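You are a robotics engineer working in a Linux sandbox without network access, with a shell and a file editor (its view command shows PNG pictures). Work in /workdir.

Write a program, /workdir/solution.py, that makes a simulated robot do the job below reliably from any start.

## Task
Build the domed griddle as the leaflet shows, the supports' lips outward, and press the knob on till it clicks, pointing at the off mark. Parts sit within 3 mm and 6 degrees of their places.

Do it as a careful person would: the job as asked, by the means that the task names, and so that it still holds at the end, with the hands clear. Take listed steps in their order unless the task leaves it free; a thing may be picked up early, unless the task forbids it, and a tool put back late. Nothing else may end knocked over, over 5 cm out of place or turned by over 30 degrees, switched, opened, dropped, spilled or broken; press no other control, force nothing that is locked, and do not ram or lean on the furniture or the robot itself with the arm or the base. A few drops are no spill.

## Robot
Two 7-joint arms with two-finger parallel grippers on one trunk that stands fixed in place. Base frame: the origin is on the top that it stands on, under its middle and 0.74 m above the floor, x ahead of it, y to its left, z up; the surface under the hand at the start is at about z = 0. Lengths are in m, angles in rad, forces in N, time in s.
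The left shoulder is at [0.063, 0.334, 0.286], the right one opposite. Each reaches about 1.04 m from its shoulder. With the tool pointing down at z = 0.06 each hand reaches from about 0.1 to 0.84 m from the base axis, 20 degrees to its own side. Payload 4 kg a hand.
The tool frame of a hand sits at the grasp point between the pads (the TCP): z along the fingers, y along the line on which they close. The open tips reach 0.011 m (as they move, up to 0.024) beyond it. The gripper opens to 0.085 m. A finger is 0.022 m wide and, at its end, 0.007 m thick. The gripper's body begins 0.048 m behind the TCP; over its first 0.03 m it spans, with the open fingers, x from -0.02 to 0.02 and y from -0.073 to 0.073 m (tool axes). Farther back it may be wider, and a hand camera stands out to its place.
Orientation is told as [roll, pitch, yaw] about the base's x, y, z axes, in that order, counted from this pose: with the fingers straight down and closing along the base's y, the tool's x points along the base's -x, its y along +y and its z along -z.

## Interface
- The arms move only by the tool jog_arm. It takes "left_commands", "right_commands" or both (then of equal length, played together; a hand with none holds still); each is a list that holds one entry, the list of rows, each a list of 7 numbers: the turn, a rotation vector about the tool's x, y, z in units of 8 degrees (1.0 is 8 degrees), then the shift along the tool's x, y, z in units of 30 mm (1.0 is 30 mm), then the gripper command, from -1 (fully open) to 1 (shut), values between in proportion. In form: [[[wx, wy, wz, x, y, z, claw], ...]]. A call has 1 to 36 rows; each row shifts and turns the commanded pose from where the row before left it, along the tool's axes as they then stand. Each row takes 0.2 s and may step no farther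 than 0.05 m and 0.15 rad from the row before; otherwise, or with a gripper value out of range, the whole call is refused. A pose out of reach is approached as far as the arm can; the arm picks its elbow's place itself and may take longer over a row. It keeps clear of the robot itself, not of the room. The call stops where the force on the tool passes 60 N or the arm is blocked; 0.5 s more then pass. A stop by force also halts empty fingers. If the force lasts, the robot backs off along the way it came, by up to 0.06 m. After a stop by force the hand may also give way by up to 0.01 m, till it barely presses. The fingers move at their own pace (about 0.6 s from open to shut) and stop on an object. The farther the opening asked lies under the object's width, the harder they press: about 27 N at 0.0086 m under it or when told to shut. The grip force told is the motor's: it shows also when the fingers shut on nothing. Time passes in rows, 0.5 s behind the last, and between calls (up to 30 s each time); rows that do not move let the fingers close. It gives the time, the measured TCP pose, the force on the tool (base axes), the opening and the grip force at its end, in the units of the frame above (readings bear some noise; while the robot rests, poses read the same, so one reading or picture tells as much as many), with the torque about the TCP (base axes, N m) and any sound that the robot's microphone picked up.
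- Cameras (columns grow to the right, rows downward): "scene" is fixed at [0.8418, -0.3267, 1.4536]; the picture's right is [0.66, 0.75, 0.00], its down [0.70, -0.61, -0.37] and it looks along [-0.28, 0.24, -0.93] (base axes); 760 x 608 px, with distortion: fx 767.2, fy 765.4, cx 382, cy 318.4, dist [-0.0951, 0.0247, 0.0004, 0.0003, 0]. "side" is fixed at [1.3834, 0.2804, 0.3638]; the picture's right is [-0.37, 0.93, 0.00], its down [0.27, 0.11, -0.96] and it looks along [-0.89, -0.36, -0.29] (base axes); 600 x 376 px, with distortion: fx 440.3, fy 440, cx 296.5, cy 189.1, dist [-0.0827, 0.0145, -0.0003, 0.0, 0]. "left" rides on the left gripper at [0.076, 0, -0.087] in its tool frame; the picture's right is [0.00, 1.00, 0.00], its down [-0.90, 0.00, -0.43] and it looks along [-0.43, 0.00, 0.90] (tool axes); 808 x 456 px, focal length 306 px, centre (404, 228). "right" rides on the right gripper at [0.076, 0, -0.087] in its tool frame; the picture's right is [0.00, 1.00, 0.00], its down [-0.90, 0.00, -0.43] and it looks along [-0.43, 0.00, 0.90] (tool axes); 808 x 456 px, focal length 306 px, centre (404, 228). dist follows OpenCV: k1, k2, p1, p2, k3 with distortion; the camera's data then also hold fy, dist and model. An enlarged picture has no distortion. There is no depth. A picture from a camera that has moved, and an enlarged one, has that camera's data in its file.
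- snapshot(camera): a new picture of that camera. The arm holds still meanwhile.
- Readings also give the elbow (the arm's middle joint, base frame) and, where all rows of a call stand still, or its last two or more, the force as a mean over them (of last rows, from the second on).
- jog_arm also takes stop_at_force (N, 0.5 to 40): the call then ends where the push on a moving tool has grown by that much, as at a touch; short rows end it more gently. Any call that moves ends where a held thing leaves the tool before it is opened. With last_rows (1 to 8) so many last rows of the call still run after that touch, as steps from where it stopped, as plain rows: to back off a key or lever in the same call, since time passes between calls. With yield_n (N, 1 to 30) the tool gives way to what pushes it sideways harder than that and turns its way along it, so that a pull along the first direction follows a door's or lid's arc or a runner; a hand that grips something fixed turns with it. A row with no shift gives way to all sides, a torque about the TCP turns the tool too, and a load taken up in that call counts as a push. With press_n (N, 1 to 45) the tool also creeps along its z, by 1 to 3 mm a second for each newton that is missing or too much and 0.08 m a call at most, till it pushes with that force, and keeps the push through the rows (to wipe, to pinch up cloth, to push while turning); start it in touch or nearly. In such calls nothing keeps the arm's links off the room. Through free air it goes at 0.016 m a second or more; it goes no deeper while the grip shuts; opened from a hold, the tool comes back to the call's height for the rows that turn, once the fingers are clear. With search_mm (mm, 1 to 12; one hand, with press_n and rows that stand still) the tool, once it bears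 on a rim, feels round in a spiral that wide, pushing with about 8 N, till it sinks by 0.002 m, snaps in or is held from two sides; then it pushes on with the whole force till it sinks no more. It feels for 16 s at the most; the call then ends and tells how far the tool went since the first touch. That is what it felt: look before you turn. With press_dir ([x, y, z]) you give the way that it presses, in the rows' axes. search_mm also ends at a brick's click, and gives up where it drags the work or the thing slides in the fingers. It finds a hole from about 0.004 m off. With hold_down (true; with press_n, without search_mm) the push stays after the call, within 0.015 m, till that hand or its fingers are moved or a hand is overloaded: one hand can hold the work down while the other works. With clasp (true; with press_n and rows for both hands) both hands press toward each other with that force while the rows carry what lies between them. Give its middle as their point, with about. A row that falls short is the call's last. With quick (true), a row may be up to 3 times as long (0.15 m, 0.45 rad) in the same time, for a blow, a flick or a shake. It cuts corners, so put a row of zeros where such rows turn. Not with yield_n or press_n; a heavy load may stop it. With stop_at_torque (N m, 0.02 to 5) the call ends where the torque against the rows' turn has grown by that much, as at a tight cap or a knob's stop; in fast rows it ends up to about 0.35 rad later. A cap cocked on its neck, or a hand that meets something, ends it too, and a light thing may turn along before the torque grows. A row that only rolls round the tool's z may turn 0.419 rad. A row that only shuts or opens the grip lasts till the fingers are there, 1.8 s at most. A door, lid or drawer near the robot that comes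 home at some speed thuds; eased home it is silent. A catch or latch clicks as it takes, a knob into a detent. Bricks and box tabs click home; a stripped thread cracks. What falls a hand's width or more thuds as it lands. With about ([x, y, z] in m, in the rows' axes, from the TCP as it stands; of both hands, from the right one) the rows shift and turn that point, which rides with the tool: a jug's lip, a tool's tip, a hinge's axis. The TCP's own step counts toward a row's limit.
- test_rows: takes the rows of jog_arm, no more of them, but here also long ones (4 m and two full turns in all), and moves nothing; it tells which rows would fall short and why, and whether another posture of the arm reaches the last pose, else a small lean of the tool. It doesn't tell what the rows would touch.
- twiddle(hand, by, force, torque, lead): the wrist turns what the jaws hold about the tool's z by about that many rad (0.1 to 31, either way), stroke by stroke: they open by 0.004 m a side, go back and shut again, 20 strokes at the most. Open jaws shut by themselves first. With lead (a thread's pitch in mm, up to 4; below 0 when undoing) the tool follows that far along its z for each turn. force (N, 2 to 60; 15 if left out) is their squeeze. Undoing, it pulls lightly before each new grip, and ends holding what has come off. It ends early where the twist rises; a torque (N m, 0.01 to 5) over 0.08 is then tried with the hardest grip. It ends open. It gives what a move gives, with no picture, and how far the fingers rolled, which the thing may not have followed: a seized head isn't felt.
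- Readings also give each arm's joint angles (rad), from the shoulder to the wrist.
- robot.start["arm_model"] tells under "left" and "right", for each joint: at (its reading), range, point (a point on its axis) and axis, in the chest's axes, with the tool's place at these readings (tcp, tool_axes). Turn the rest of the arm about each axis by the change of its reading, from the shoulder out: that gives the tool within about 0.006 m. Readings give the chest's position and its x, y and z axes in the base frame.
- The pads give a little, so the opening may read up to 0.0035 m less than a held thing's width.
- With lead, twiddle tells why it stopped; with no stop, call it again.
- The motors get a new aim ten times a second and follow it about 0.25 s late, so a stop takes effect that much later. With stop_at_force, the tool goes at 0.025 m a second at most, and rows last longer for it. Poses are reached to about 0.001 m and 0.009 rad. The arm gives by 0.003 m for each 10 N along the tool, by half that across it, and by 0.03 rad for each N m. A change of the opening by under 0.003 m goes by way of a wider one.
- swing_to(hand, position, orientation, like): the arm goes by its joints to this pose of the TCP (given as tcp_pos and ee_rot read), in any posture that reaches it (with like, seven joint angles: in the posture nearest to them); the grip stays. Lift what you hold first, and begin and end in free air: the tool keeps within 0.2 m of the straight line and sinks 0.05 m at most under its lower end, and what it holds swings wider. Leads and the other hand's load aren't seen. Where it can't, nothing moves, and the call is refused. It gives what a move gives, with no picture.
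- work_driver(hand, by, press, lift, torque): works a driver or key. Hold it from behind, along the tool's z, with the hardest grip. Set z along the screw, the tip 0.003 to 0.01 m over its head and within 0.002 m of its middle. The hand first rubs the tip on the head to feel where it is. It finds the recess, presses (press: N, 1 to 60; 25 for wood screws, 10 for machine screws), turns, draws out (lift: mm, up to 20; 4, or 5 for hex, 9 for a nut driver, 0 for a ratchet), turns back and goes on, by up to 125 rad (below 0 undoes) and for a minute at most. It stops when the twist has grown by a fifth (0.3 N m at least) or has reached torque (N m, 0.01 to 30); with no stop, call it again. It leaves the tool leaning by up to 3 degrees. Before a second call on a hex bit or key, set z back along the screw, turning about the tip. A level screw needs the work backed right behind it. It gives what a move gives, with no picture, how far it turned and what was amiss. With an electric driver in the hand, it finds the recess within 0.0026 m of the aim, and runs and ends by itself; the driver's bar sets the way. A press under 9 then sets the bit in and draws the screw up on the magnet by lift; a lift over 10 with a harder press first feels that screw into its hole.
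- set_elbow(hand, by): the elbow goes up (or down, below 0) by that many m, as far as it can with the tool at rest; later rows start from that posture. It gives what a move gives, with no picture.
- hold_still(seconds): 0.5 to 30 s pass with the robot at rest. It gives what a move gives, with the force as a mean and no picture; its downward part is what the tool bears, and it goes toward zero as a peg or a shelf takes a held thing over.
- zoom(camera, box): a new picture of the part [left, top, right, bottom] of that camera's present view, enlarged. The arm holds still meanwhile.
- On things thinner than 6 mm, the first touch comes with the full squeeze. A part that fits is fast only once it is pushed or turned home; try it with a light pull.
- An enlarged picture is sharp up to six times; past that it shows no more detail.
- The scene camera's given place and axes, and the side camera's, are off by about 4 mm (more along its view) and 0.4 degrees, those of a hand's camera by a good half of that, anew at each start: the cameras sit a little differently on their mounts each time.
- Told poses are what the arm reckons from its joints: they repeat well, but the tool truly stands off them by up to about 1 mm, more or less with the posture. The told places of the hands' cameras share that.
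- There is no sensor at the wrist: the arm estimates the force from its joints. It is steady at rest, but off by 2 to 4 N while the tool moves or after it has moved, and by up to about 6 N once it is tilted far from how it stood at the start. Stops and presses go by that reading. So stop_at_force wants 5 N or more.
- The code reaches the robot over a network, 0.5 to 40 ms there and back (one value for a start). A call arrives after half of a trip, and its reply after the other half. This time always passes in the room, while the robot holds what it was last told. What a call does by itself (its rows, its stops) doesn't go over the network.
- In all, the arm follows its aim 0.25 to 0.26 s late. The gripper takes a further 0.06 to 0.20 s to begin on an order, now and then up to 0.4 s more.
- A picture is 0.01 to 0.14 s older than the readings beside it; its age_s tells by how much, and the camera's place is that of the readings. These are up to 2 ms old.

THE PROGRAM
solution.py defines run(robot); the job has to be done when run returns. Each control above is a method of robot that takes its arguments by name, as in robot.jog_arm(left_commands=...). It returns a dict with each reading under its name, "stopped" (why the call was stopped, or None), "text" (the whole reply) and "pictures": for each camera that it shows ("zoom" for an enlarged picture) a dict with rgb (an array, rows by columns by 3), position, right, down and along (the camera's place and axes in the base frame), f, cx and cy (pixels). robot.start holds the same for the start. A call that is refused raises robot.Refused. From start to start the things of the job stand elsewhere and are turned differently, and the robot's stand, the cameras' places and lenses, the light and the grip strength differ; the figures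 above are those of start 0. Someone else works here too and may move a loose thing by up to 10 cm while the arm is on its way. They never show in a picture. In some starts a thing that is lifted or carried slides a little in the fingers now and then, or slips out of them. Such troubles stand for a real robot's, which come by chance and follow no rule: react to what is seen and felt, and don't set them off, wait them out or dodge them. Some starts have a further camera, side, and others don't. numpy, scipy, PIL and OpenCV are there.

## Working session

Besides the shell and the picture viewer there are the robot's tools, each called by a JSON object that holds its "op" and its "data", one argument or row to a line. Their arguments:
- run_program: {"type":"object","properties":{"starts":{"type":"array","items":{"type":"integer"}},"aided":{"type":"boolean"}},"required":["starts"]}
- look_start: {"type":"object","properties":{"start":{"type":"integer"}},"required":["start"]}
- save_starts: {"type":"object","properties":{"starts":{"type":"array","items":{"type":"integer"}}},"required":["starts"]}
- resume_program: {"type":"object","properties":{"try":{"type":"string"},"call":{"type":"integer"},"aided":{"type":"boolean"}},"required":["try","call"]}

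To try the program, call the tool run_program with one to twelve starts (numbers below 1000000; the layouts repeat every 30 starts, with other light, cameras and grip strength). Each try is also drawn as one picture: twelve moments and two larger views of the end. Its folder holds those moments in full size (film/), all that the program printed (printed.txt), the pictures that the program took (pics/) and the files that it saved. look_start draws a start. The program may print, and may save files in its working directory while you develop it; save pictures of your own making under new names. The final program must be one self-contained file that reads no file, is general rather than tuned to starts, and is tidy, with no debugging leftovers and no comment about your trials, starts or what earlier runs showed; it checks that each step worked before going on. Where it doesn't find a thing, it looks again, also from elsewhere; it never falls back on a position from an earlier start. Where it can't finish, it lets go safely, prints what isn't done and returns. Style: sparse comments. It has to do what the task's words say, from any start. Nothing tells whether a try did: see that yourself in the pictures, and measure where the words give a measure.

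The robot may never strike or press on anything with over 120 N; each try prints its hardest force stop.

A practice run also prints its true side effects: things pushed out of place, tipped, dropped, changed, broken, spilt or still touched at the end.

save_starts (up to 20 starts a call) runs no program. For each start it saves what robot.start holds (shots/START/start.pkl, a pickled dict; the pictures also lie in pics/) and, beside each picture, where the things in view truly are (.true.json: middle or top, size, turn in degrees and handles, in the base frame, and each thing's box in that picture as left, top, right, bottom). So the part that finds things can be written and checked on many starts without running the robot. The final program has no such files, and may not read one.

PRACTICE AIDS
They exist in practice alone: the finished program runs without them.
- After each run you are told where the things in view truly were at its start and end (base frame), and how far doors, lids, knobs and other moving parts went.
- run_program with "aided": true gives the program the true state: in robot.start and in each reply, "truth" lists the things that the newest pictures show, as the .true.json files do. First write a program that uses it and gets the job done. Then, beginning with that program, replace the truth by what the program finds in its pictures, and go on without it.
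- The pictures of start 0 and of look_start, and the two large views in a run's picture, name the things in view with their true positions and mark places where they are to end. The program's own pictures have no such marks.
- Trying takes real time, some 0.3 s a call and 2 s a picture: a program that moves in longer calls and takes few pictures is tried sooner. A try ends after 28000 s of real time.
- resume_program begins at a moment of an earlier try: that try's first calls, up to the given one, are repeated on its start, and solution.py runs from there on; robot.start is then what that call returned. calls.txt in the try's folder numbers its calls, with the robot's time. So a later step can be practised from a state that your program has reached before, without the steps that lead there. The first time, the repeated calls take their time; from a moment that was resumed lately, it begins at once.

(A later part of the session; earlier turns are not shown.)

```bash
cd /workdir && cat src/f_arm.py src/g_room.py src/h_grips.py
```

```text
# ---------------------------------------------------------------- arms


def spin(axis, angles):
    """Rotations about y (axis 1) or z (axis 2) for an array of angles."""
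    R = np.zeros((*np.shape(angles), 3, 3))
    a, b = (2, 0) if axis == 1 else (0, 1)
    R[..., axis, axis] = 1
    R[..., a, a] = R[..., b, b] = np.cos(angles)
    R[..., b, a] = np.sin(angles)
    R[..., a, b] = -R[..., b, a]
    return R


class Arm:
    """Kinematics of one arm; joint angles come as rows of seven."""

    AXES = (2, 1, 2, 1, 2, 1, 2)
    FLANGE = np.diag([-1.0, -1.0, 1.0])

    def __init__(self, model, chest):
        T, points, signs = frame(chest), [], []
        for point, axis, at in zip(np.array(model["point"]), np.array(model["axis"]), model["at"]):
            points.append(apply(T, point))
            signs.append(np.sign((T[:3, :3] @ axis).sum()))
            R = turn(-at * unit(axis))
            T = T @ frame(point - R @ point, R)
        points = np.array(points + [apply(T, model["tcp"])])
        self.sign, self.foot, self.steps = np.array(signs), points[0], np.diff(points, axis=0)
        self.low, self.high = np.array(model["range"]).T
        self.shoulder = np.r_[points[0, :2], points[1, 2]]
        self.upper, self.fore, self.hand = np.diff(points[[1, 3, 5, 7], 2])
        self.shunned = []

    def chain(self, q):
        """The joints' places and axes, and the tool's pose."""
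        angles = np.atleast_2d(q) * self.sign
        R, p, places, axes = np.eye(3), np.tile(self.foot, (len(angles), 1)), [], []
        for i, axis in enumerate(self.AXES):
            R = R @ spin(axis, angles[:, i])
            places.append(p)
            axes.append(R[:, :, axis] * self.sign[i])
            p = p + R @ self.steps[i]
        T = np.tile(np.eye(4), (len(angles), 1, 1))
        T[:, :3, :3], T[:, :3, 3] = R @ self.FLANGE, p
        return np.stack(places, 1), np.stack(axes, 1), T

    def tool(self, q):
        return self.chain(q)[2][0]

    def slack(self, q):
        return np.minimum(q - self.low, self.high - q).min(-1)

    def solve(self, q, T, rounds=5):
        """The postures nearest to q that bring the tool to the poses T, and whether they do."""
        for left in range(rounds, -1, -1):
            places, axes, now = self.chain(q)
            twist = Rotation.from_matrix(T[:, :3, :3] @ now[:, :3, :3].transpose(0, 2, 1)).as_rotvec()
            miss = np.c_[T[:, :3, 3] - now[:, :3, 3], 0.3 * twist]
            if left:
                J = np.concatenate([np.cross(axes, now[:, None, :3, 3] - places), 0.3 * axes], 2)
                gain = np.linalg.solve(J.transpose(0, 2, 1) @ J + 1e-4 * np.eye(6), miss[..., None])
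                q = q + (J @ gain)[..., 0].clip(-0.4, 0.4)
        return q, (np.linalg.norm(miss, axis=1) < 0.0005) & (self.slack(q) > 0.05)

    def postures(self, T, swivels=(0, 0.35, -0.35, 0.75, -0.75, 1.15, -1.15)):
        """Elbow-up postures for the poses T; returns them with the index of the pose that each reaches."""
        index, swivel, flip = np.array(list(itertools.product(range(len(T)), swivels, (0, 1)))).T
        index = index.astype(int)
        reach = T[index, :3, 3] - self.hand * T[index, :3, 2] - self.shoulder
        span, ahead = np.linalg.norm(reach, axis=1), unit(reach)
        bend = np.arccos(((span**2 - self.upper**2 - self.fore**2) / (2 * self.upper * self.fore)).clip(-1, 1))
        lift = np.arctan2(self.fore * np.sin(bend), self.upper + self.fore * np.cos(bend))[:, None]
        up = unit(Z - ahead[:, 2:] * ahead)
        out = np.cos(swivel)[:, None] * up + np.sin(swivel)[:, None] * np.cross(ahead, up)
        upper = np.cos(lift) * ahead + np.sin(lift) * out
        back = (upper[:, :2] * ahead[:, :2]).sum(1) < 0
        a1 = np.arctan2(upper[:, 1], upper[:, 0]) + PI * back
        a2 = np.arccos(upper[:, 2]) * np.where(back, -1, 1)
        R = spin(2, a1) @ spin(1, a2)
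        fore = ((reach - self.upper * upper)[:, None] @ R)[:, 0]
        a3 = np.arctan2(fore[:, 1], fore[:, 0])
        M = (R @ spin(2, a3) @ spin(1, bend)).transpose(0, 2, 1) @ T[index, :3, :3] @ self.FLANGE
        a5 = np.arctan2(M[:, 1, 2], M[:, 0, 2]) + PI * flip
        a6 = np.arccos(M[:, 2, 2].clip(-1, 1)) * (1 - 2 * flip)
        a7 = np.arctan2(M[:, 2, 1], -M[:, 2, 0]) + PI * flip
        q = wrap(np.c_[a1, a2, a3, bend, a5, a6, a7]) * self.sign
        keep = (self.slack(q) > 0) & (np.abs(q[:, 4]) < 2.0)
        if not keep.any():
            return q[keep], index[keep]
        q, reached = self.solve(q[keep], T[index[keep]], 4)
        return q[reached], index[keep][reached]

    def strain(self, q):
        """How awkward a posture is: twisted links, joints near their ends, a stretched elbow, or like a failed one."""
        cramped = (0.35 - np.minimum(q - self.low, self.high - q)).clip(0).sum(-1)
        failed = sum(np.exp(-((q - p) ** 2).sum(-1)) for p in self.shunned)
        return 0.25 * q[..., 2] ** 2 + 0.15 * q[..., 4] ** 2 + 3 * cramped + 2 * (0.6 - q[..., 3]).clip(0) + 1.5 * failed

    def balls(self, places):
        """Centres and radii of balls that cover the links from the shoulder to the wrist."""
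        runs = ((1, 3, 7, 0.058), (3, 5, 6, 0.055), (5, 6, 3, 0.048))
        centres = [places[:, a] + (places[:, b] - places[:, a]) * k / n for a, b, n, _ in runs for k in range(n)]
        return np.stack(centres, 1), np.array([r for _, _, n, r in runs for _ in range(n)])


# ---------------------------------------------------------------- the room, and ways through it

FLOOR, CEILING = 0.07, 0.25
LEVERS = np.array([0.8, 0.8, 0.5, 0.6, 0.3, 0.3, 0.1])
BERTHS = {"base": 0.0012, "leaflet": 0.005, "trunk": 0.005, "column": 0.006, "rack": 0.0025}


class Thing:
    def __init__(self, kind, pose):
        self.kind, self.pose, self.shape = kind, pose, SHAPES[kind]
        self.seat, self.seen, self.setbacks = None, False, 0

    @property
    def middle(self):
        return apply(self.pose, self.shape.middle)

    @property
    def berth(self):
        return BERTHS.get(self.kind, 0.003 if self.seat is None else 0.0015)

    def distance(self, points):
        return self.shape.distance(apply(inv(self.pose), points))


def spacing(one, other):
    """The least distance between two sets of balls, for each row of them."""
    (a, ra), (b, rb) = [(centres[..., radii > 0.003, :], radii[radii > 0.003]) for centres, radii in (one, other)]
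    squares = (a**2).sum(-1)[..., None] + (b**2).sum(-1)[..., None, :] - 2 * a @ np.swapaxes(b, -1, -2)
    return (np.sqrt(squares.clip(0)) - ra[:, None] - rb).min((-1, -2))


def other(hand):
    return HANDS[hand == "left"]


class Room:
    """What is known of the surroundings. Leeway is distance over berth: under 1 is too close."""

    def __init__(self, rig):
        self.rig, self.arms, self.table, self.walls = rig, rig.arms, None, []
        self.columns = {hand: Thing("column", frame(arm.shoulder * [1, 1, 0])) for hand, arm in self.arms.items()}
        self.things = [Thing("trunk", frame()), *self.columns.values()]
        self.random = np.random.default_rng(0)

    def all(self, kind):
        return [thing for thing in self.things if thing.kind == kind]

    def loose(self, *kinds):
        return [thing for thing in self.things if thing.kind in kinds and thing.seat is None]

    def free_seats(self, kind):
        return [seat for seat in SEATS[kind] if not any(thing.seat is seat for thing in self.things)]

    def one(self, kind):
        return next(iter(self.all(kind)), None)

    def set_walls(self):
        """A wall backs the table behind the leaflet; others may stand a little off its ends."""
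        leaflet = self.one("leaflet")
        back = np.sign(apply(inv(self.table), leaflet.middle)[1] if leaflet else -inv(self.table)[1, 3])
        for way, distance in ((back * Y, TABLE_HALF[1] + 0.015), (X, TABLE_HALF[0] + 0.15), (-X, TABLE_HALF[0] + 0.15)):
            way = self.table[:3, :3] @ way
            self.walls.append((way, way @ self.table[:3, 3] + distance))

    def inland(self, points):
        """How far inside the table's edge the points are."""
        return (TABLE_HALF - np.abs(apply(inv(self.table), points)[..., :2])).min(-1)

    def leeway(self, centres, radii, skip=()):
        radii = np.broadcast_to(radii, centres.shape[:-1])
        ratio = ((centres[..., 2] - radii) / 0.0012).clip(max=6)
        for way, distance in self.walls:
            ratio = np.minimum(ratio, (distance - centres @ way - radii) / 0.015)
        for thing in self.things:
            if thing not in skip:
                local, shape = apply(inv(thing.pose), centres), thing.shape
                near = (np.abs(local - shape.middle) - shape.half).max(-1) < radii + 6 * thing.berth
                ratio[near] = np.minimum(ratio[near], (shape.distance(local[near]) - radii[near]) / thing.berth)
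        return ratio.min(-1)

    def hand_leeway(self, tools, gap, skip=(), margin=0.0):
        centres, radii = hand_balls(gap)
        return self.leeway(apply_each(tools, centres), radii + margin, skip)

    def link_leeway(self, hand, q, margin=0.0):
        """The leeway of the arm's links, and of the whole arm from the other one when that stands upright."""
        centres, radii = self.balls(hand, q)
        upright = self.arms[other(hand)].shoulder + np.outer([0, 0.06, 0.12, 0.18], Z), np.full(4, 0.058)
        return np.min([self.leeway(centres[:, 2:9], radii[2:9] + margin, [self.columns[hand]]),
                       self.leeway(centres[:, 9:16], radii[9:16] + margin + 0.005),
                       spacing((centres, radii), upright) / 0.04], 0)

    def balls(self, hand, q=None, gap=None):
        """Balls that cover the arm, its hand and what that holds."""
        arm = self.arms[hand]
        places, _, tools = arm.chain(self.rig.joints(hand) if q is None else q)
        (links, link_radii), (centres, radii) = arm.balls(places), hand_balls(gap or self.rig.gap(hand))
        load = self.rig.held[hand]
        if load:
            tips = load.thing.shape.vertices[(load.thing.shape.vertices @ BALL.T).argmax(0)]
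            centres, radii = np.vstack([centres, apply(load.grip, tips)]), np.r_[radii, np.full(len(tips), 0.0035)]
        return np.concatenate([links, apply_each(tools, centres)], 1), np.r_[link_radii, radii]

    def arms_apart(self, hand, q):
        """The distance from this arm in the postures q to the other one as it stands."""
        return spacing(self.balls(hand, q), self.balls(other(hand)))

    def travel_leeway(self, hand, q):
        """The leeway with the wider margins for swinging; a load is to stay low and over the table."""
        centres, radii = self.balls(hand, q)
        ratios = [self.leeway(centres[:, 2:9], radii[2:9] + 0.01, [self.columns[hand]]),
                  self.leeway(centres[:, 9:], radii[9:] + 0.012),
                  1 + ((centres[..., 2] - radii).min(1) - FLOOR) / 0.01,
                  spacing((centres, radii), self.balls(other(hand))) / 0.035]
        if self.rig.held[hand]:
            ratios += [self.inland(centres[:, -1]) / 0.08, 1 + (CEILING - centres[:, -1, 2]) / 0.05]
        return np.min(ratios, 0)

    def route(self, hand, goal):
        """Postures, joined by straight lines of the joints, that lead to goal; None if there is no way."""
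        arm, start = self.arms[hand], self.rig.joints(hand)
        ends = self.travel_leeway(hand, np.array([start, goal])).clip(max=1) - 0.15

        def free(a, b):
            steps = np.linspace(a, b, int(np.abs(b - a) @ LEVERS / 0.02) + 3)
            for q in (steps[::6], steps):
                need = np.minimum(*(end + 8 * np.abs(q - p) @ LEVERS for end, p in zip(ends, (start, goal))))
                if (self.travel_leeway(hand, q) < need.clip(max=0.85)).any():
                    return False
            return True

        def length(a, b):
            return np.abs(a - b).max(-1) + np.abs(a - b) @ LEVERS

        def extended(tree, q):
            paths = tree[:1] + sorted(tree[1:], key=lambda path: length(path[-1], q))[:1]
            return next((path + [q] for path in paths if free(path[-1], q)), None)

        if ends[1] < 0.35:
            return None
        if free(start, goal):
            return [goal]
        trees = [[start]], [[goal]]
        for wide in (0.15, 0.3, 0.45, 0.6, 0.8, 1.0):
            via = start + self.random.uniform(0, 1, (400, 1)) * (goal - start) + self.random.normal(0, wide, (400, 7))
            for end in (start, goal):
                lifted = np.array([raised(arm.tool(end), h) for h in (0.05, 0.1, 0.2, 0.3)])
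                via = np.vstack([via, arm.solve(np.tile(end, (4, 1)), lifted, 8)[0]])
            via = via[(arm.slack(via) > 0.1) & (via[:, 3] > 0.3) & (np.abs(via[:, 5]) > 0.15)]
            via = via[self.travel_leeway(hand, via) > 1]
            for q in via[np.argsort(length(start, via) + length(via, goal))[:40]]:
                there, back = (extended(tree, q) for tree in trees)
                if there and back:
                    return there[1:] + back[-2::-1]
                for tree, path in zip(trees, (there, back)):
                    tree += [path] if path else []
        return None

    def parking(self, hand, way, stay):
        """A posture that keeps this arm away from the other one's postures, most of all from those in stay."""
        arm, now = self.arms[hand], self.rig.joints(hand)
        grid = itertools.product(np.linspace(-1.6, 1.6, 13), (-0.7, -0.35, 0, 0.35), [0], (0.6, 1.0, 1.4, 1.8), [0],
                                 (1.0, 1.5, 1.85), [np.clip(now[6] * arm.sign[6], -2.6, 2.6)])
        q = np.array(list(grid)) * arm.sign
        centres, radii = self.balls(hand, q)
        leeway = np.minimum(self.link_leeway(hand, q), self.leeway(centres[:, 16:], radii[16:] + 0.03))
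        passing, staying = (np.clip([spacing((centres, radii), self.balls(other(hand), p)) for p in postures], -0.03, 0.15)
                            for postures in (way, stay))
        cost = (arm.strain(q) + 0.3 * np.abs(q - now).max(1) + 2 / leeway.clip(0.1) + centres[..., 2].max(1)
                - 10 * passing.mean(0) - 15 * staying.min(0))
        return q[np.argmin(cost + 100 * (leeway < 1.2))]

    def lookouts(self, hand, point, distance):
        """Postures from which the hand's camera sees the point, with their costs."""
        arm = self.arms[hand]
        aim = CAMERA_AT + distance * CAMERA_AXES @ unit(np.array([0, -0.1, 1]))
        tilts = np.repeat([0, 0.3, -0.3, 0.6, -0.6, 0.9], 18)
        tools = np.array([frame(point, yaw=k * PI / 9) @ frame(axes=TOOL_DOWN @ turn(Y * tilt)) @ frame(-aim)
                          for k, tilt in enumerate(tilts)])
        around = point + circle(0.025, 0.005, 4)
        tall = [thing for thing in self.things if thing.kind in ("trunk", "column", "leaflet")]
        hidden = np.array([sum(t.shape.hides(apply(inv(t.pose), eye), apply(inv(t.pose), around)).sum() for t in tall)
                           for eye in apply_each(tools, CAMERA_AT[None])[:, 0]])
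        q, index = arm.postures(tools)
        centres, radii = self.balls(hand, q)
        leeway = np.minimum(self.link_leeway(hand, q, 0.01), self.leeway(centres[:, 16:], radii[16:] + 0.012))
        keep = (leeway > 1) & ((centres[..., 2] - radii).min(1) > FLOOR)
        cost = (arm.strain(q) + 2 / leeway.clip(0.1) + 2 * tilts[index] ** 2 + hidden[index]
                + 0.15 * np.abs(q - self.rig.joints(hand)).max(1))
        order = np.argsort(cost[keep])
        return q[keep][order], cost[keep][order]


# ---------------------------------------------------------------- gripping the small parts

SPARE = 0.013
# Widths across the part's y and x, height of the grip's middle, how far the tips go past it, their lowest place.
GRIPS = {
    "body": (0.0518, 0.0518, 0.024, 0.005, 0.018),
    "ring": (0.0554, 0.0554, 0.0155, 0.006, 0.003),
    "cap": (0.0556, 0.0556, 0.0125, 0.0035, 0.004),
    "knob": (0.033, 0.033, 0.011, 0.006, 0.004),
    "support": (0.0132, 0.0218, 0.03, 0.007, 0.0145),
}
# The lean (degrees) at which an overturned part is set down: the discs then tip upright, the knob lies on its side.
TIPPED = {"body": 70, "ring": 72, "cap": 76, "knob": 90, "support": 90}


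def grips(thing, goal):
    """Poses of the tool on the part that suit both its place and the goal; each with a width and a cost."""
    across_y, across_x, height, bite, lowest = GRIPS[thing.kind]
    offsets = corners(np.linspace(-0.009, 0.009, 19), [0], np.arange(bite, -0.001, -0.0005))
    penalty = 100 * np.hypot(bite - offsets[:, 2], 0.5 * offsets[:, 0])
    ups, found = np.array([thing.pose[2, :3], goal[2, :3]]), []
    grounds = np.where(ups[:, 2] > 0.9, lowest, (thing.shape.vertices @ ups.T).min(0) + 0.002)
    grounds = np.maximum(grounds, [0.002 - thing.pose[2, 3], 0.002 - goal[2, 3]])
    for yaw, tilt in itertools.product(range(0, 360, 90 if thing.kind == "support" else 15), range(-180, 180, 10)):
        axes = turn(Z * np.radians(yaw)) @ turn(Y * np.radians(tilt)) @ TOOL_DOWN
        leans, slants = np.arccos((-ups @ axes[:, 2]).clip(-1, 1)), np.abs(ups @ axes[:, :2])
        if leans.max() > 1.25 or slants[:, 1].max() > 0.6:
            continue
        width, tips = across_x if yaw % 180 else across_y, height * Z + offsets @ axes.T
        cost = np.where((tips @ ups.T - slants @ [0.011, width / 2] >= grounds).all(1), penalty, np.inf)
        tool = frame(tips[cost.argmin()] - tip_of(width) * axes[:, 2], axes)
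        centres, radii = hand_balls(width + 0.006)
        if np.isfinite(cost.min()) and (thing.shape.distance(apply(tool, centres)) - radii).min() > 0.002:
            found.append(Plan(tool=tool, width=width, cost=(leans**2).sum() + 3 * slants[:, 1].sum() + cost.min()))
    return found


def backed_off(tools, height):
    """The tool poses lifted straight, and from there up and back till the TCP is that high."""
    near = raised(tools, 0.03)
    way = Z - tools[..., :3, 2]
    return near, shifted(near, way / way[..., 2:] * (height - near[..., 2:3, 3]).clip(0.02))


def approaches(room, hand, tools, gap, height, skip):
    """For each tool pose: the cost of going there from above, and the posture to start from."""
    arm, cost, start = room.arms[hand], np.full(len(tools), np.inf), np.zeros((len(tools), 7))
    near, far = backed_off(tools, height)
    leeway = np.min([room.hand_leeway(T, gap, skip) for T in (tools, (tools + near) / 2, near, (near + far) / 2)]
                    + [room.hand_leeway(far, gap, skip, 0.01)], 0)
    fits = np.flatnonzero(leeway > 1)
    q, index = arm.postures(tools[fits]) if len(fits) else ([], [])
    if len(q):
        index = fits[index]
        above, reached = arm.solve(q, far[index], 6)
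        links = np.minimum(room.link_leeway(hand, q), room.link_leeway(hand, above, 0.007))
        total = (np.maximum(arm.strain(q), arm.strain(above)) + 2 / links.clip(0.1) + 2 / leeway[index]
                 + 0.1 * np.abs(above - room.rig.joints(hand)).max(1))
        for k in np.argsort(-total):
            if reached[k] and links[k] > 1 and above[k, 3] > 0.3:
                cost[index[k]], start[index[k]] = total[k], above[k]
    return cost, start


def beneath(room, thing):
    """The part itself and those that it is to lie on."""
    return [thing] + [t for t in room.things if thing.kind in ROUND and t.seat is not None]


def turns_of(kind, place):
    """The poses in which a part of that kind fills the place."""
    step = 15 if kind in ROUND else 180 if kind == "dome" else 360
    return [place @ frame(yaw=yaw) for yaw in np.radians(range(0, 360, step))]


def plan_move(room, thing, goals, hands=HANDS):
    """The best hand and grip for taking a part from where it is to one of the goals (all leaning alike), or None."""
    best, options, skip, picks = None, grips(thing, goals[0]), beneath(room, thing), []
    for hand, width in itertools.product(hands, {grip.width for grip in options}):
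        group = [grip for grip in options if grip.width == width]
        costs, starts = approaches(room, hand, thing.pose @ [grip.tool for grip in group], width + SPARE, 0.115, skip)
        picks += [Plan(thing=thing, hand=hand, tool=grip.tool, width=width, cost=grip.cost + cost, start=start)
                  for grip, cost, start in zip(group, costs, starts) if np.isfinite(cost)]
    for pick in sorted(picks, key=lambda pick: pick.cost):
        if best and pick.cost + 0.7 > best.cost:
            break
        costs, _ = approaches(room, pick.hand, np.array(goals) @ pick.tool, pick.width + 0.008, 0.15, skip)
        pick.cost, pick.goal = pick.cost + costs.min(), goals[costs.argmin()]
        if pick.cost < (best.cost if best else np.inf):
            best = pick
    return best


def open_spots(room, thing):
    """Three points on the table with room round them, the handiest first."""
    points = corners(np.arange(0.15, 0.8, 0.025), np.arange(-0.8, 0.8, 0.025), [0])
    clear = np.min([t.distance(points + 0.012 * Z) for t in room.things if t is not thing] + [room.inland(points)], 0)
    reach = np.linalg.norm(points[:, None] - [arm.shoulder for arm in room.arms.values()], axis=2).min(1)
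    cost = (sum(0.3 * np.linalg.norm(points - t.middle, axis=1) for t in (thing, room.one("base")))
            + np.abs(reach - 0.55) - 5 * clear.clip(max=0.14))
    spots = []
    for k in np.argsort(cost):
        if len(spots) < 3 and clear[k] > 0.06 and all(np.linalg.norm(points[k] - spot) > 0.12 for spot in spots):
            spots.append(points[k])
    return spots


def resting_places(room, thing, roll):
    return [T for spot in open_spots(room, thing) for T in rests(thing.kind, spot, roll, 45)]


def plan_aside(room, thing, hands=HANDS):
    """A move to an open spot of the table that leaves the part as near to upright as one grip can."""
    sides = circle(TIPPED[thing.kind], 0, 4 if thing.kind == "support" else 12) if thing.pose[2, 2] < -0.5 else []
    for rolls in ([0 * X], sides, [np.degrees(turn_vector(thing.pose[:3, :3]))]):
        plans = [plan_move(room, thing, resting_places(room, thing, roll), hands) for roll in rolls]
        if any(plans):
            return min(filter(None, plans), key=lambda plan: plan.cost)
    return None
```

```bash
cd /workdir && cat src/i_dome.py src/j_rig.py src/k_worker.py; cat devhook.py; cat lg.sh
```

```text
# ---------------------------------------------------------------- gripping the dome

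CARRY = 0.115


def handle_grips(side):
    """Poses of the tool on one handle, pinching its ends or its middle, each with the opening to come with."""
    found = []
    for yaw, tilt in itertools.product(range(0, 360, 90), range(-60, 61, 15)):
        axes = turn(Z * np.radians(yaw)) @ turn(Y * np.radians(tilt)) @ TOOL_DOWN
        width, opening = (0.018, 0.032) if yaw % 180 else (0.068, 0.085)
        tool = frame(HANDLE * [side, 1, 1] + (0.011 - tip_of(width)) * axes[:, 2], axes)
        centres, radii = hand_balls(opening)
        if (SHAPES["dome"].distance(apply(tool, centres)) - radii).min() > 0.003:
            found.append(Plan(tool=tool, width=width, opening=opening, cost=np.radians(tilt) ** 2))
    return found


def follow(room, hand, dome, side, path):
    """The ways, the best first, in which this hand can hold that handle along the dome's path."""
    arm, options = room.arms[hand], handle_grips(side)
    tools = np.array([grip.tool for grip in options])
    near, far = backed_off(path[0] @ tools, path[0][2, 3] + 0.12)
    stages = np.array([far, near, *(T @ tools for T in path), *backed_off(path[-1] @ tools, path[-1][2, 3] + 0.1)])
    spare = np.array([room.hand_leeway(stages[:, k], grip.opening, [dome]).min() for k, grip in enumerate(options)])
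    q, index = arm.postures(far)
    track, strain, leeway = [], 0, spare[index]
    for T in stages if len(q) else ():
        q, reached = arm.solve(q, T[index], 4)
        track.append(q)
        strain = np.maximum(strain, arm.strain(q))
        leeway = np.minimum(leeway, room.link_leeway(hand, q) * (reached & (q[:, 3] > 0.3) & (arm.slack(q) > 0.12)))
    ways = [Plan(**{**vars(options[i]), "cost": options[i].cost + strain[k] + 3 / leeway[k]}, track=np.array(track)[:, k])
            for k, i in enumerate(index) if leeway[k] > 1]
    return sorted(ways, key=lambda way: way.cost)


def plan_carry(room, dome, start, goals):
    """The best pair of grips for carrying the dome from start to one of the goals, or None."""
    best = None
    for goal, side in itertools.product(goals, (1, -1)):
        height = max(CARRY, start[2, 3] + 0.04)
        lifted, above = raised(start, height - start[2, 3]), raised(goal, height - goal[2, 3])
        path = [start] + line(start, lifted) + line(lifted, above, 0.05, 0.2) + [goal]
        if room.leeway(apply_each(np.array(path[3:-1]), dome.shape.points[::8]), 0.005, [dome]).min(initial=9) < 1:
            continue
        lefts = follow(room, "left", dome, side, path)[:40]
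        rights = follow(room, "right", dome, -side, path)[:40] if lefts else []
        for hand, way in [("left", way) for way in lefts] + [("right", way) for way in rights]:
            way.balls = room.balls(hand, way.track[::2], way.opening)
        for left, right in sorted(itertools.product(lefts, rights), key=lambda pair: pair[0].cost + pair[1].cost)[:300]:
            cost = left.cost + right.cost + 0.2 * apart(start, goal)[1]
            if best and cost > best.cost:
                break
            room_between = spacing(left.balls, right.balls).min()
            cost += 25 * max(0, 0.1 - room_between)
            if room_between > 0.04 and (not best or cost < best.cost):
                best = Plan(grips={"left": left, "right": right}, path=[lifted, above], goal=goal, cost=cost)
    return best


def plan_drag(room, dome, goals):
    """How one hand can slide the dome to where two can carry it from, or None."""
    shoulders = np.array([room.arms[hand].shoulder for hand in HANDS])

    def stretch(T):
        handles = apply(T, [HANDLE, HANDLE * [-1, 1, 1]])
        return min(np.linalg.norm(h - shoulders, axis=1).max() for h in (handles, handles[::-1]))

    steps = np.linspace(-0.2, 0.2, 11)
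    places = [shifted(dome.pose @ frame(yaw=a), by) for by in corners(steps, steps, [0]) for a in np.radians(range(-90, 91, 15))]
    places.sort(key=lambda T: max(stretch(T), 0.7) + np.dot(apart(T, dome.pose), (0.25, 0.02))
                + 0.03 * min(apart(T, goal)[1] for goal in goals))
    tried = []
    for T in places:
        path = [dome.pose] + line(dome.pose, T, 0.03, 0.15)
        if len(tried) > 15 or room.inland(T[:3, 3]) < 0.11 or any(np.dot(apart(T, U), (1, 0.15)) < 0.07 for U in tried):
            continue
        leeway = room.leeway(apply_each(raised(np.array(path), 0.012), dome.shape.points[::4]), 0.004, [dome])
        if leeway.min() < min(leeway[0], 4):
            continue
        tried.append(T)
        if plan_carry(room, dome, T, goals):
            ways = [(way.cost + 2 * (way.width < 0.03), hand, way)
                    for hand in HANDS for side in (1, -1) for way in follow(room, hand, dome, side, path)]
            if ways:
                cost, hand, way = min(ways, key=lambda w: w[0])
                return Plan(grips={hand: way}, path=[raised(dome.pose, 0.003), raised(T, 0.003)], goal=T, cost=cost)
    return None
# ---------------------------------------------------------------- the robot


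class Rig:
    """The robot's controls and cameras, spoken to in poses."""

    def __init__(self, robot):
        self.robot, self.state = robot, robot.start
        self.arms = {hand: Arm(self.state["arm_model"][hand], self.state["chest position"]) for hand in HANDS}
        self.lenses = {hand: View(self.state["pictures"][hand]) for hand in HANDS}
        self.claws, self.held = dict.fromkeys(HANDS, -1.0), dict.fromkeys(HANDS)
        self.aims = {hand: self.tool(hand) for hand in HANDS}
        self.fixes, self.tints, self.heard = {}, {}, ""

    def tool(self, hand):
        axes = Rotation.from_euler("xyz", self.state[hand + "_ee_rot"]).as_matrix() @ TOOL_DOWN
        return frame(self.state[hand + "_tcp_pos"], axes)

    def joints(self, hand):
        return np.array(self.state[hand + "_joint angles"], float)

    def gap(self, hand):
        return float(np.clip(self.state[hand + "_finger_gap"], 0, 0.085))

    def loads(self):
        return {hand: load for hand, load in self.held.items() if load}

    def call(self, control, **arguments):
        """Works a control; returns why it stopped, if it did."""
        try:
            self.state = getattr(self.robot, control)(**arguments)
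        except self.robot.Refused as refusal:
            raise Refusal(f"{control} was refused: {refusal}") from None
        self.heard += str(self.state.get("heard", ""))
        for hand, load in self.loads().items():
            if self.gap(hand) < 0.0025:
                self.held[hand], self.aims = None, {hand: self.tool(hand) for hand in HANDS}
                raise Slip(f"the {load.thing.kind} slipped out of the fingers", self.tool(hand)[:3, 3])
        return self.state["stopped"]

    def commands(self, paths):
        rows = {}
        for hand, poses in paths.items():
            steps = [inv(A) @ B for A, B in zip([self.aims[hand], *poses], poses)]
            rows[hand] = [np.r_[np.degrees(turn_vector(S[:3, :3])) / 8, S[:3, 3] / 0.03, self.claws[hand]] for S in steps]
        return {hand + "_commands": [np.array(rows[hand]).tolist()] for hand in rows}

    def reaches(self, paths):
        return "fall short" not in self.robot.test_rows(**self.commands(paths))["text"]

    def jog(self, paths, **options):
        """Takes each hand through its poses, one a row; returns why it stopped, if it did."""
        for first in range(0, len(next(iter(paths.values()))), 36):
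            chunks = {hand: poses[first:first + 36] for hand, poses in paths.items()}
            stopped = self.call("jog_arm", **self.commands(chunks), **options)
            for hand, poses in chunks.items():
                distance, angle = apart(poses[-1], self.tool(hand))
                astray = stopped or "press_n" in options or distance > 0.004 or angle > 0.03
                self.aims[hand] = self.tool(hand) if astray else poses[-1]
            if stopped:
                return stopped
        return None

    def move_together(self, ways, stride=0.04, rest=0, **options):
        """Takes each hand along straight lines through its poses, all in step."""
        paths = {hand: [self.aims[hand]] for hand in ways}
        for goals in zip(*ways.values()):
            count = max(len(line(path[-1], goal, stride)) for path, goal in zip(paths.values(), goals))
            for path, goal in zip(paths.values(), goals):
                path += [between(path[-1], goal, (k + 1) / count) for k in range(count)]
        return self.jog({hand: path[1:] + path[-1:] * rest for hand, path in paths.items()}, **options)

    def move(self, hand, *poses, **options):
        return self.move_together({hand: poses}, **options)

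    def press(self, hand, force, **options):
        self.jog({hand: [self.aims[hand]] * 6}, press_n=force, press_dir=(-self.tool(hand)[2, :3]).tolist(), **options)

    def settle(self, hand, T):
        """Brings the tool onto T, and corrects the aim where the arm stays off it."""
        for _ in range(3):
            if self.move(hand, T, stride=0.01, rest=2):
                raise Trouble("the hand met something")
            distance, angle = apart(self.tool(hand), T)
            if distance < 0.0006 and angle < 0.012:
                return
            self.aims[hand] = between(T, self.tool(hand), 0.7)

    def fingers(self, gaps):
        """Opens each hand to its gap; 0 shuts it."""
        self.claws.update({hand: float(np.clip(1 - gap / 0.0425, -1, 1)) for hand, gap in gaps.items()})
        if self.move_together({hand: () for hand in gaps}, rest=1):
            self.move_together({hand: () for hand in gaps}, rest=1)

    def swing(self, hand, goal):
        """Goes to a posture along the straight line of the joints, in legs short enough to stay on it."""
        arm, start = self.arms[hand], self.joints(hand)
        way = arm.chain(np.linspace(start, goal, 12))[2][:, :3, 3]
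        bulge = np.linalg.norm(way - np.linspace(way[0], way[-1], 12), axis=1).max()
        if bulge > 0.14 or way[:, 2].min() < min(way[0, 2], way[-1, 2]) - 0.03:
            self.swing(hand, (start + goal) / 2)
            self.swing(hand, goal)
        elif np.abs(goal - start).max() > 0.01:
            T = arm.tool(goal)
            stopped = self.call("swing_to", hand=hand, position=T[:3, 3].tolist(), like=goal.tolist(),
                                orientation=Rotation.from_matrix(T[:3, :3] @ TOOL_DOWN).as_euler("xyz").tolist())
            self.aims[hand] = self.tool(hand)
            if stopped:
                arm.shunned.append(goal)
                raise Trouble(stopped)

    def view(self, camera, picture, wide=True):
        """The picture as a view, with the arms blanked out and the colours sorted."""
        view = View(picture, self.fixes.get(camera), self.tool(camera) if camera in HANDS else None)
        solids = []
        for hand, arm in self.arms.items():
            centres, radii = arm.balls(arm.chain(self.joints(hand))[0])
            solids += [c + 1.15 * r * BALL for c, r in zip(centres[0], radii)]
            if hand == camera:
                solids += [apply(view.tool, s) for s in hand_outline(self.gap(hand))]
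            else:
                centres, radii = hand_balls(self.gap(hand))
                solids += [c + (r + 0.012) * BALL for c, r in zip(apply(self.tool(hand), centres), radii)]
        view.draw(view.clear, solids, 0)
        tint = table_tint(view) if wide else None
        if tint is not None:
            self.tints[camera] = tint
        if camera in self.tints:
            sort_colours(view, self.tints[camera])
        else:
            view.colours = dict.fromkeys(COLOURS, np.zeros(view.clear.shape, "f4"))
        return view

    def snapshot(self, camera):
        return self.view(camera, self.robot.snapshot(camera=camera)["pictures"][camera])

    def zoom(self, hand, points, margin):
        """An enlarged view that takes in the points with that margin (m) round them."""
        lens = self.lenses[hand]
        lens.pose = self.tool(hand) @ frame(CAMERA_AT, CAMERA_AXES) @ self.fixes.get(hand, np.eye(4))
        pixels = lens.project(np.vstack([points + margin * way for way in BALL]))
        low, high = pixels.min(0), pixels.max(0)
        size = lens.size * np.clip(((high - low) / lens.size).max(), 1 / 6, 1)
        corner = np.clip((low + high - size) / 2, 0, lens.size - size)
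        box = [int(v) for v in (*corner, *(corner + size))]
        return self.view(hand, self.robot.zoom(camera=hand, box=box)["pictures"]["zoom"], wide=False)


# ---------------------------------------------------------------- getting about


class Mover:
    """Moves the arms about the room."""

    def __init__(self, robot):
        self.rig = Rig(robot)
        self.room = Room(self.rig)

    def travel(self, hand, goal):
        """Takes the arm to a posture; False if there is no way."""
        rig, arm = self.rig, self.rig.arms[hand]
        for _ in range(4):
            route = self.room.route(hand, goal)
            if route is None:
                break
            try:
                for q in route:
                    rig.swing(hand, q)
                    if q is not goal and np.abs(np.subtract(*arm.chain([q, rig.joints(hand)])[0])).max() > 0.02:
                        break
                else:
                    return True
            except Refusal:
                break
        arm.shunned.append(goal)
        return False

    def park(self, hand, way, stay):
        """Takes the arm out of the other one's postures: those on its way, and most of all those of its stay."""
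        return any(self.travel(hand, self.room.parking(hand, way, stay)) for _ in range(3))

    def reach(self, hand, goal, *later):
        """Like travel, with the other arm making way, also for the postures that are to follow."""
        room, idle, stay = self.room, other(hand), np.array([goal, *later])
        way = np.linspace(self.rig.joints(hand), goal, 6)
        if room.arms_apart(hand, way[1:]).min() < 0.06 or room.arms_apart(hand, stay).min() < 0.1:
            if not self.park(idle, way, stay) and not self.rig.held[hand]:
                self.park(hand, *[self.rig.joints(idle)[None]] * 2)
                self.park(idle, np.linspace(self.rig.joints(hand), goal, 6), stay)
        return self.travel(hand, goal)

    def go(self, hand, goal, *later):
        if not self.reach(hand, goal, *later):
            raise Trouble(f"the {hand} arm has no free way")

    def visit(self, point, distance, hands=HANDS, unlike=()):
        """Brings a hand's camera to bear on the point, from another side than the given views; returns that hand."""
        options = []
        for hand in hands:
            q, cost = self.room.lookouts(hand, point, distance)
            axes = self.rig.arms[hand].chain(q)[2][:, :3, 0]
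            cost = cost + sum(2 * (axes @ view.tool[:3, 0] - 0.1).clip(0) for view in unlike)
            options += [(c, hand, posture) for c, posture in zip(cost, q)]
        for _, hand, q in sorted(options, key=lambda option: option[0])[:40:10]:
            if self.reach(hand, q):
                return hand
        raise Trouble("a place can't be looked at")




# ================= dev tracing =================
import pickle, time, traceback
np.set_printoptions(precision=4, suppress=True, linewidth=200)
LOG = open("log.txt", "w")
DEV = SimpleNamespace(truth={}, rig=None, n=0, views=[], calls=0)
def log(*a):
    print(f"[{DEV.calls:3d} {DEV.rig.state['clock'] if DEV.rig else 0:6.1f}]", *a, file=LOG, flush=True)
def mm(v): return np.round(np.array(v) * 1e3, 1)
def ps(T): return f"{mm(T[:3,3])} yaw{np.degrees(yaw_of(T)):.1f} up{np.round(T[2,:3],2)}"
class Spy:
    def __init__(s, robot): s.robot = robot; s.start = robot.start; s.Refused = robot.Refused; s.note(robot.start)
    def note(s, r):
        for t in r.get("truth", []) or []:
            k = t["name"].split()[-1]
            L = DEV.truth.setdefault(k, [])
            L[:] = [u for u in L if k == "support" and np.linalg.norm(np.array(u["centre"]) - t["centre"]) > 0.01] + [t]
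    def __getattr__(s, name):
        def f(**k):
            DEV.calls += 1
            try: r = getattr(s.robot, name)(**k)
            except s.robot.Refused as e: log("REFUSED", name, e, {a: np.round(b, 2) for a, b in k.items() if a in ("position", "like")}, k.get("hand"), [DEV.rig.joints(h) for h in HANDS]); raise
            s.note(r)
            if name == "test_rows": log("  . test", r["text"][:200])
            elif name not in ("zoom", "snapshot"):
                hs = [h for h in HANDS if h + "_commands" in k or k.get("hand") == h]
                o = {a: b for a, b in k.items() if "commands" not in a and a not in ("position", "orientation", "like", "hand", "press_dir")}
                n = max([len(k[h + "_commands"][0]) for h in HANDS if h + "_commands" in k] + [0])
                log("  .", name[:5], n, *[f"{a[:5]}={b}" for a, b in o.items()], *[f"{h[0]}{mm(r[h+'_tcp_pos'])} F{np.round(r[h+'_ft_force'],1)} g{r[h+'_finger_gap']}" for h in hs],
                    f"dq{np.abs(np.array(k['like'])-r[k['hand']+'_joint angles']).max():.2f}" if "like" in k else "", "STOP " + r["stopped"].split(";")[0][8:110].replace("the force on the tool changed by as much as was asked", "touch") if r["stopped"] else "", "HEARD " + str(r["heard"]) if r.get("heard") else "",
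                    *[l[:200] for l in r["text"].split("\n") if not l.startswith(("left", "right", "clock", "chest", "heard", "stopped")) and l.strip()], *[l[:200] for l in r["text"].split("\n") if "short" in l])
            return r
        return f
def versus(kind, T):
    c = apply(T, SHAPES[kind].middle); L = DEV.truth.get(kind, [])
    if not L: return ""
    t = min(L, key=lambda t: np.linalg.norm(c - t["centre"]))
    return f" ERR{mm(c - t['centre'])} dyaw{np.degrees(wrap(yaw_of(T) - np.radians(t['yaw']))):.1f} tilt{t['tilt']}"
def trace(owner, name, show=None):
    f = getattr(owner, name) if owner else globals()[name]
    def g(*a, **k):
        t0 = time.process_time()
        if not show: log(">", name, *[x.kind if isinstance(x, Thing) else x for x in a[1:] if isinstance(x, (Thing, str))])
        try: r = f(*a, **k)
        except Trouble as e: log("!", name, e); raise
        if show: log(name, show(r, *a, **k), f"{time.process_time()-t0:.1f}s")
        return r
    setattr(owner, name, g) if owner else globals().__setitem__(name, g)
def draw_fit(tag, shape, T, view):
    im = view.rgb.copy(); im[view.clear == 0] = im[view.clear == 0] // 4 * 3 + np.array([0, 0, 60], "u1")
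    for u in edge_samples(shape, T, view)[1]: cv2.circle(im, (int(u[0] * 16), int(u[1] * 16)), 12, (0, 255, 0), -1, cv2.LINE_AA, 4)
    DEV.n += 1; cv2.imwrite(f"f{DEV.calls:03d}_{DEV.n:03d}_{tag}.jpg", im[..., ::-1], [cv2.IMWRITE_JPEG_QUALITY, 88])
def kind_of(shape): return [k for k, s in SHAPES.items() if s is shape][0]
_view = Rig.view
def dump_things(): return [(t.kind, t.pose, None if t.seat is None else [s is t.seat for s in SEATS[t.kind]].index(True)) for t in DEV.room.things]
def view(self, camera, picture, wide=True):
    DEV.rig = self; v = DEV.last = _view(self, camera, picture, wide); v.tag = DEV.calls
    pic = {k: x for k, x in picture.items() if k != "rgb"}
    DEV.views.append(dict(call=DEV.calls, camera=camera, pic=pic, png=cv2.imencode(".png", picture["rgb"])[1], clear=cv2.imencode(".png", v.clear)[1], fix=self.fixes.get(camera), tool=v.tool, tint=self.tints.get(camera), wide=wide,
                          held={h: (l.thing.kind, l.grip) for h, l in self.held.items() if l}, things=dump_things(), table=DEV.room.table, walls=DEV.room.walls, q={h: self.joints(h) for h in HANDS}, truth={k: list(x) for k, x in DEV.truth.items()}))
    return v
Rig.view = view
_room = Room.__init__
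def room_init(self, rig): _room(self, rig); DEV.room = self; DEV.rig = rig
Room.__init__ = room_init
def show_examine(r, s, thing, views, *a, **k):
    draw_fit("ex_" + thing.kind, thing.shape, r.pose, views[-1])
    return f"{thing.kind} {bool(r)} col{r.colour:.2f} edg{r.edges:.2f} {ps(r.pose)}{versus(thing.kind, r.pose)}"
trace(Finder, "examine", show_examine)
def show_base(r, s, views, *a, **k):
    b = s.room.one("base"); draw_fit("base", b.shape, b.pose, views[-1]); return f"{ps(b.pose)}{versus('base', b.pose)} share{DEV.share:.2f}"
trace(Finder, "measure_base", show_base)
_fe = fit_edges
def fit_edges(*a, **k):
    r = _fe(*a, **k); DEV.share = r[1]; DEV.x = r[0]; return r
_fp = fit_round
def fit_round(shape, T, views, *a, **k):
    r = _fp(shape, T, views, *a, **k)
    log(kind_of(shape), "fit", ps(r[0]), versus(kind_of(shape), r[0]), f"share{r[1]:.2f}")
    if shape is SHAPES["dome"]:
        for v in views: draw_fit("dome", shape, r[0], v)
    return r
_id = identify
def identify(*a, **k): DEV.seen = _id(*a, **k); return DEV.seen
_cal = Finder.calibrate
def cal(s, hand):
    new = hand not in s.rig.fixes; _cal(s, hand)
    if new: log("calibrate", hand, mm(DEV.x[:3]), np.degrees(DEV.x[3:6]), f"share{DEV.share:.2f}", ps(s.room.one("base").pose), versus("base", s.room.one("base").pose))
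Finder.calibrate = cal
def show_held(r, s, hand, view, *a, **k):
    l = s.rig.held[hand]; draw_fit("held_" + l.thing.kind, l.thing.shape, view.tool @ l.grip, view)
    return f"{l.thing.kind} change {r[0]*1e3:.1f}mm {np.degrees(r[1]):.1f}deg {versus(l.thing.kind, view.tool @ l.grip)}"
trace(Job, "in_hand", show_held)
trace(None, "plan_move", lambda r, room, t, goal, *a, **k: f"{t.kind} " + (f"{r.hand} goal{ps(r.goal)} c{r.cost:.1f} w{r.width} lean{np.degrees(np.arccos(-0.99999*(t.pose @ r.tool)[2,2])):.0f} q{np.round(r.start,2)}" if r else "NONE"))
for n in ("plan_carry", "plan_drag"): trace(None, n, lambda r, *a, **k: "NONE" if not r else f"c{r.cost:.1f} {ps(r.goal)} " + " ".join(f"{h} w{g.width} lean{np.degrees(np.arccos(-0.99999*g.tool[2,2])):.0f} q{np.round(g.track[0],2)}..{np.round(g.track[-1],2)}" for h, g in r.grips.items()))
_route = Room.route
def route(s, hand, goal):
    t0 = time.process_time(); r = _route(s, hand, goal)
    if r is None or len(r) > 1: log("route", hand, r and len(r), f"{time.process_time()-t0:.1f}s")
    return r
Room.route = route
trace(Rig, "settle", lambda r, s, hand, T, *a: f"{mm(s.tool(hand)[:3,3]-T[:3,3])} {np.round(np.degrees(turn_vector(s.tool(hand)[:3,:3] @ T[:3,:3].T)),2)}")
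_spot = Finder.spot
def spot(s, views):
    n = len(s.room.things); _spot(s, views)
    for t in s.room.things[n:]: log("spotted", t.kind, ps(t.pose), versus(t.kind, t.pose))
Finder.spot = spot
def show_sits(r, s, thing, *a):
    draw_fit("sits_" + thing.kind, thing.shape, DEV.seen.pose, DEV.last)
    return f"{thing.kind} {r} off {ps(inv(s.room.one('base').pose @ thing.seat) @ DEV.seen.pose)} col{DEV.seen.colour:.2f} edg{DEV.seen.edges:.2f}{versus(thing.kind, DEV.seen.pose)}"
trace(Job, "sits", show_sits)
trace(Job, "lower", lambda r, s, hand, tool, *a: f"{r} {mm(s.rig.tool(hand)[:3,3]-tool[:3,3])}")
trace(Job, "carry", lambda r, s, *a, **k: " ".join(f"q{np.round(s.rig.joints(h),2)}" for h in HANDS))
for n in ("fit_part", "fit_dome", "take", "set_down", "check", "inspect", "ease_down"): trace(Job, n)
for n in ("study", "comb", "forget"): trace(Finder, n)
_run = run
def run(robot):
    try: _run(Spy(robot))
    except Exception: log(traceback.format_exc()); print(traceback.format_exc()[-600:])
    finally:
        pickle.dump(DEV.views, open("views.pkl", "wb")); print("calls", DEV.calls, "clock", DEV.rig.state["clock"])
#!/bin/sh
# lg.sh run from to : log lines between call numbers
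awk -v a=$2 -v b=$3 '{n=substr($0,2,3)+0} n>=a && n<=b' runs/$1/log.txt | grep -v "examine.*False.*edg0.[012]" | sed -e 's/  */ /g; s/\[ /[/g; s/ \]/]/g; s/^\[\([0-9]*\) [0-9.]*\]/\1/; s/ up\[-\?0\. -\?0\. 1\.\]//; s/ [0-9.]*s$//; s/ q\[.*//' | cut -c1-${4:-170}
```

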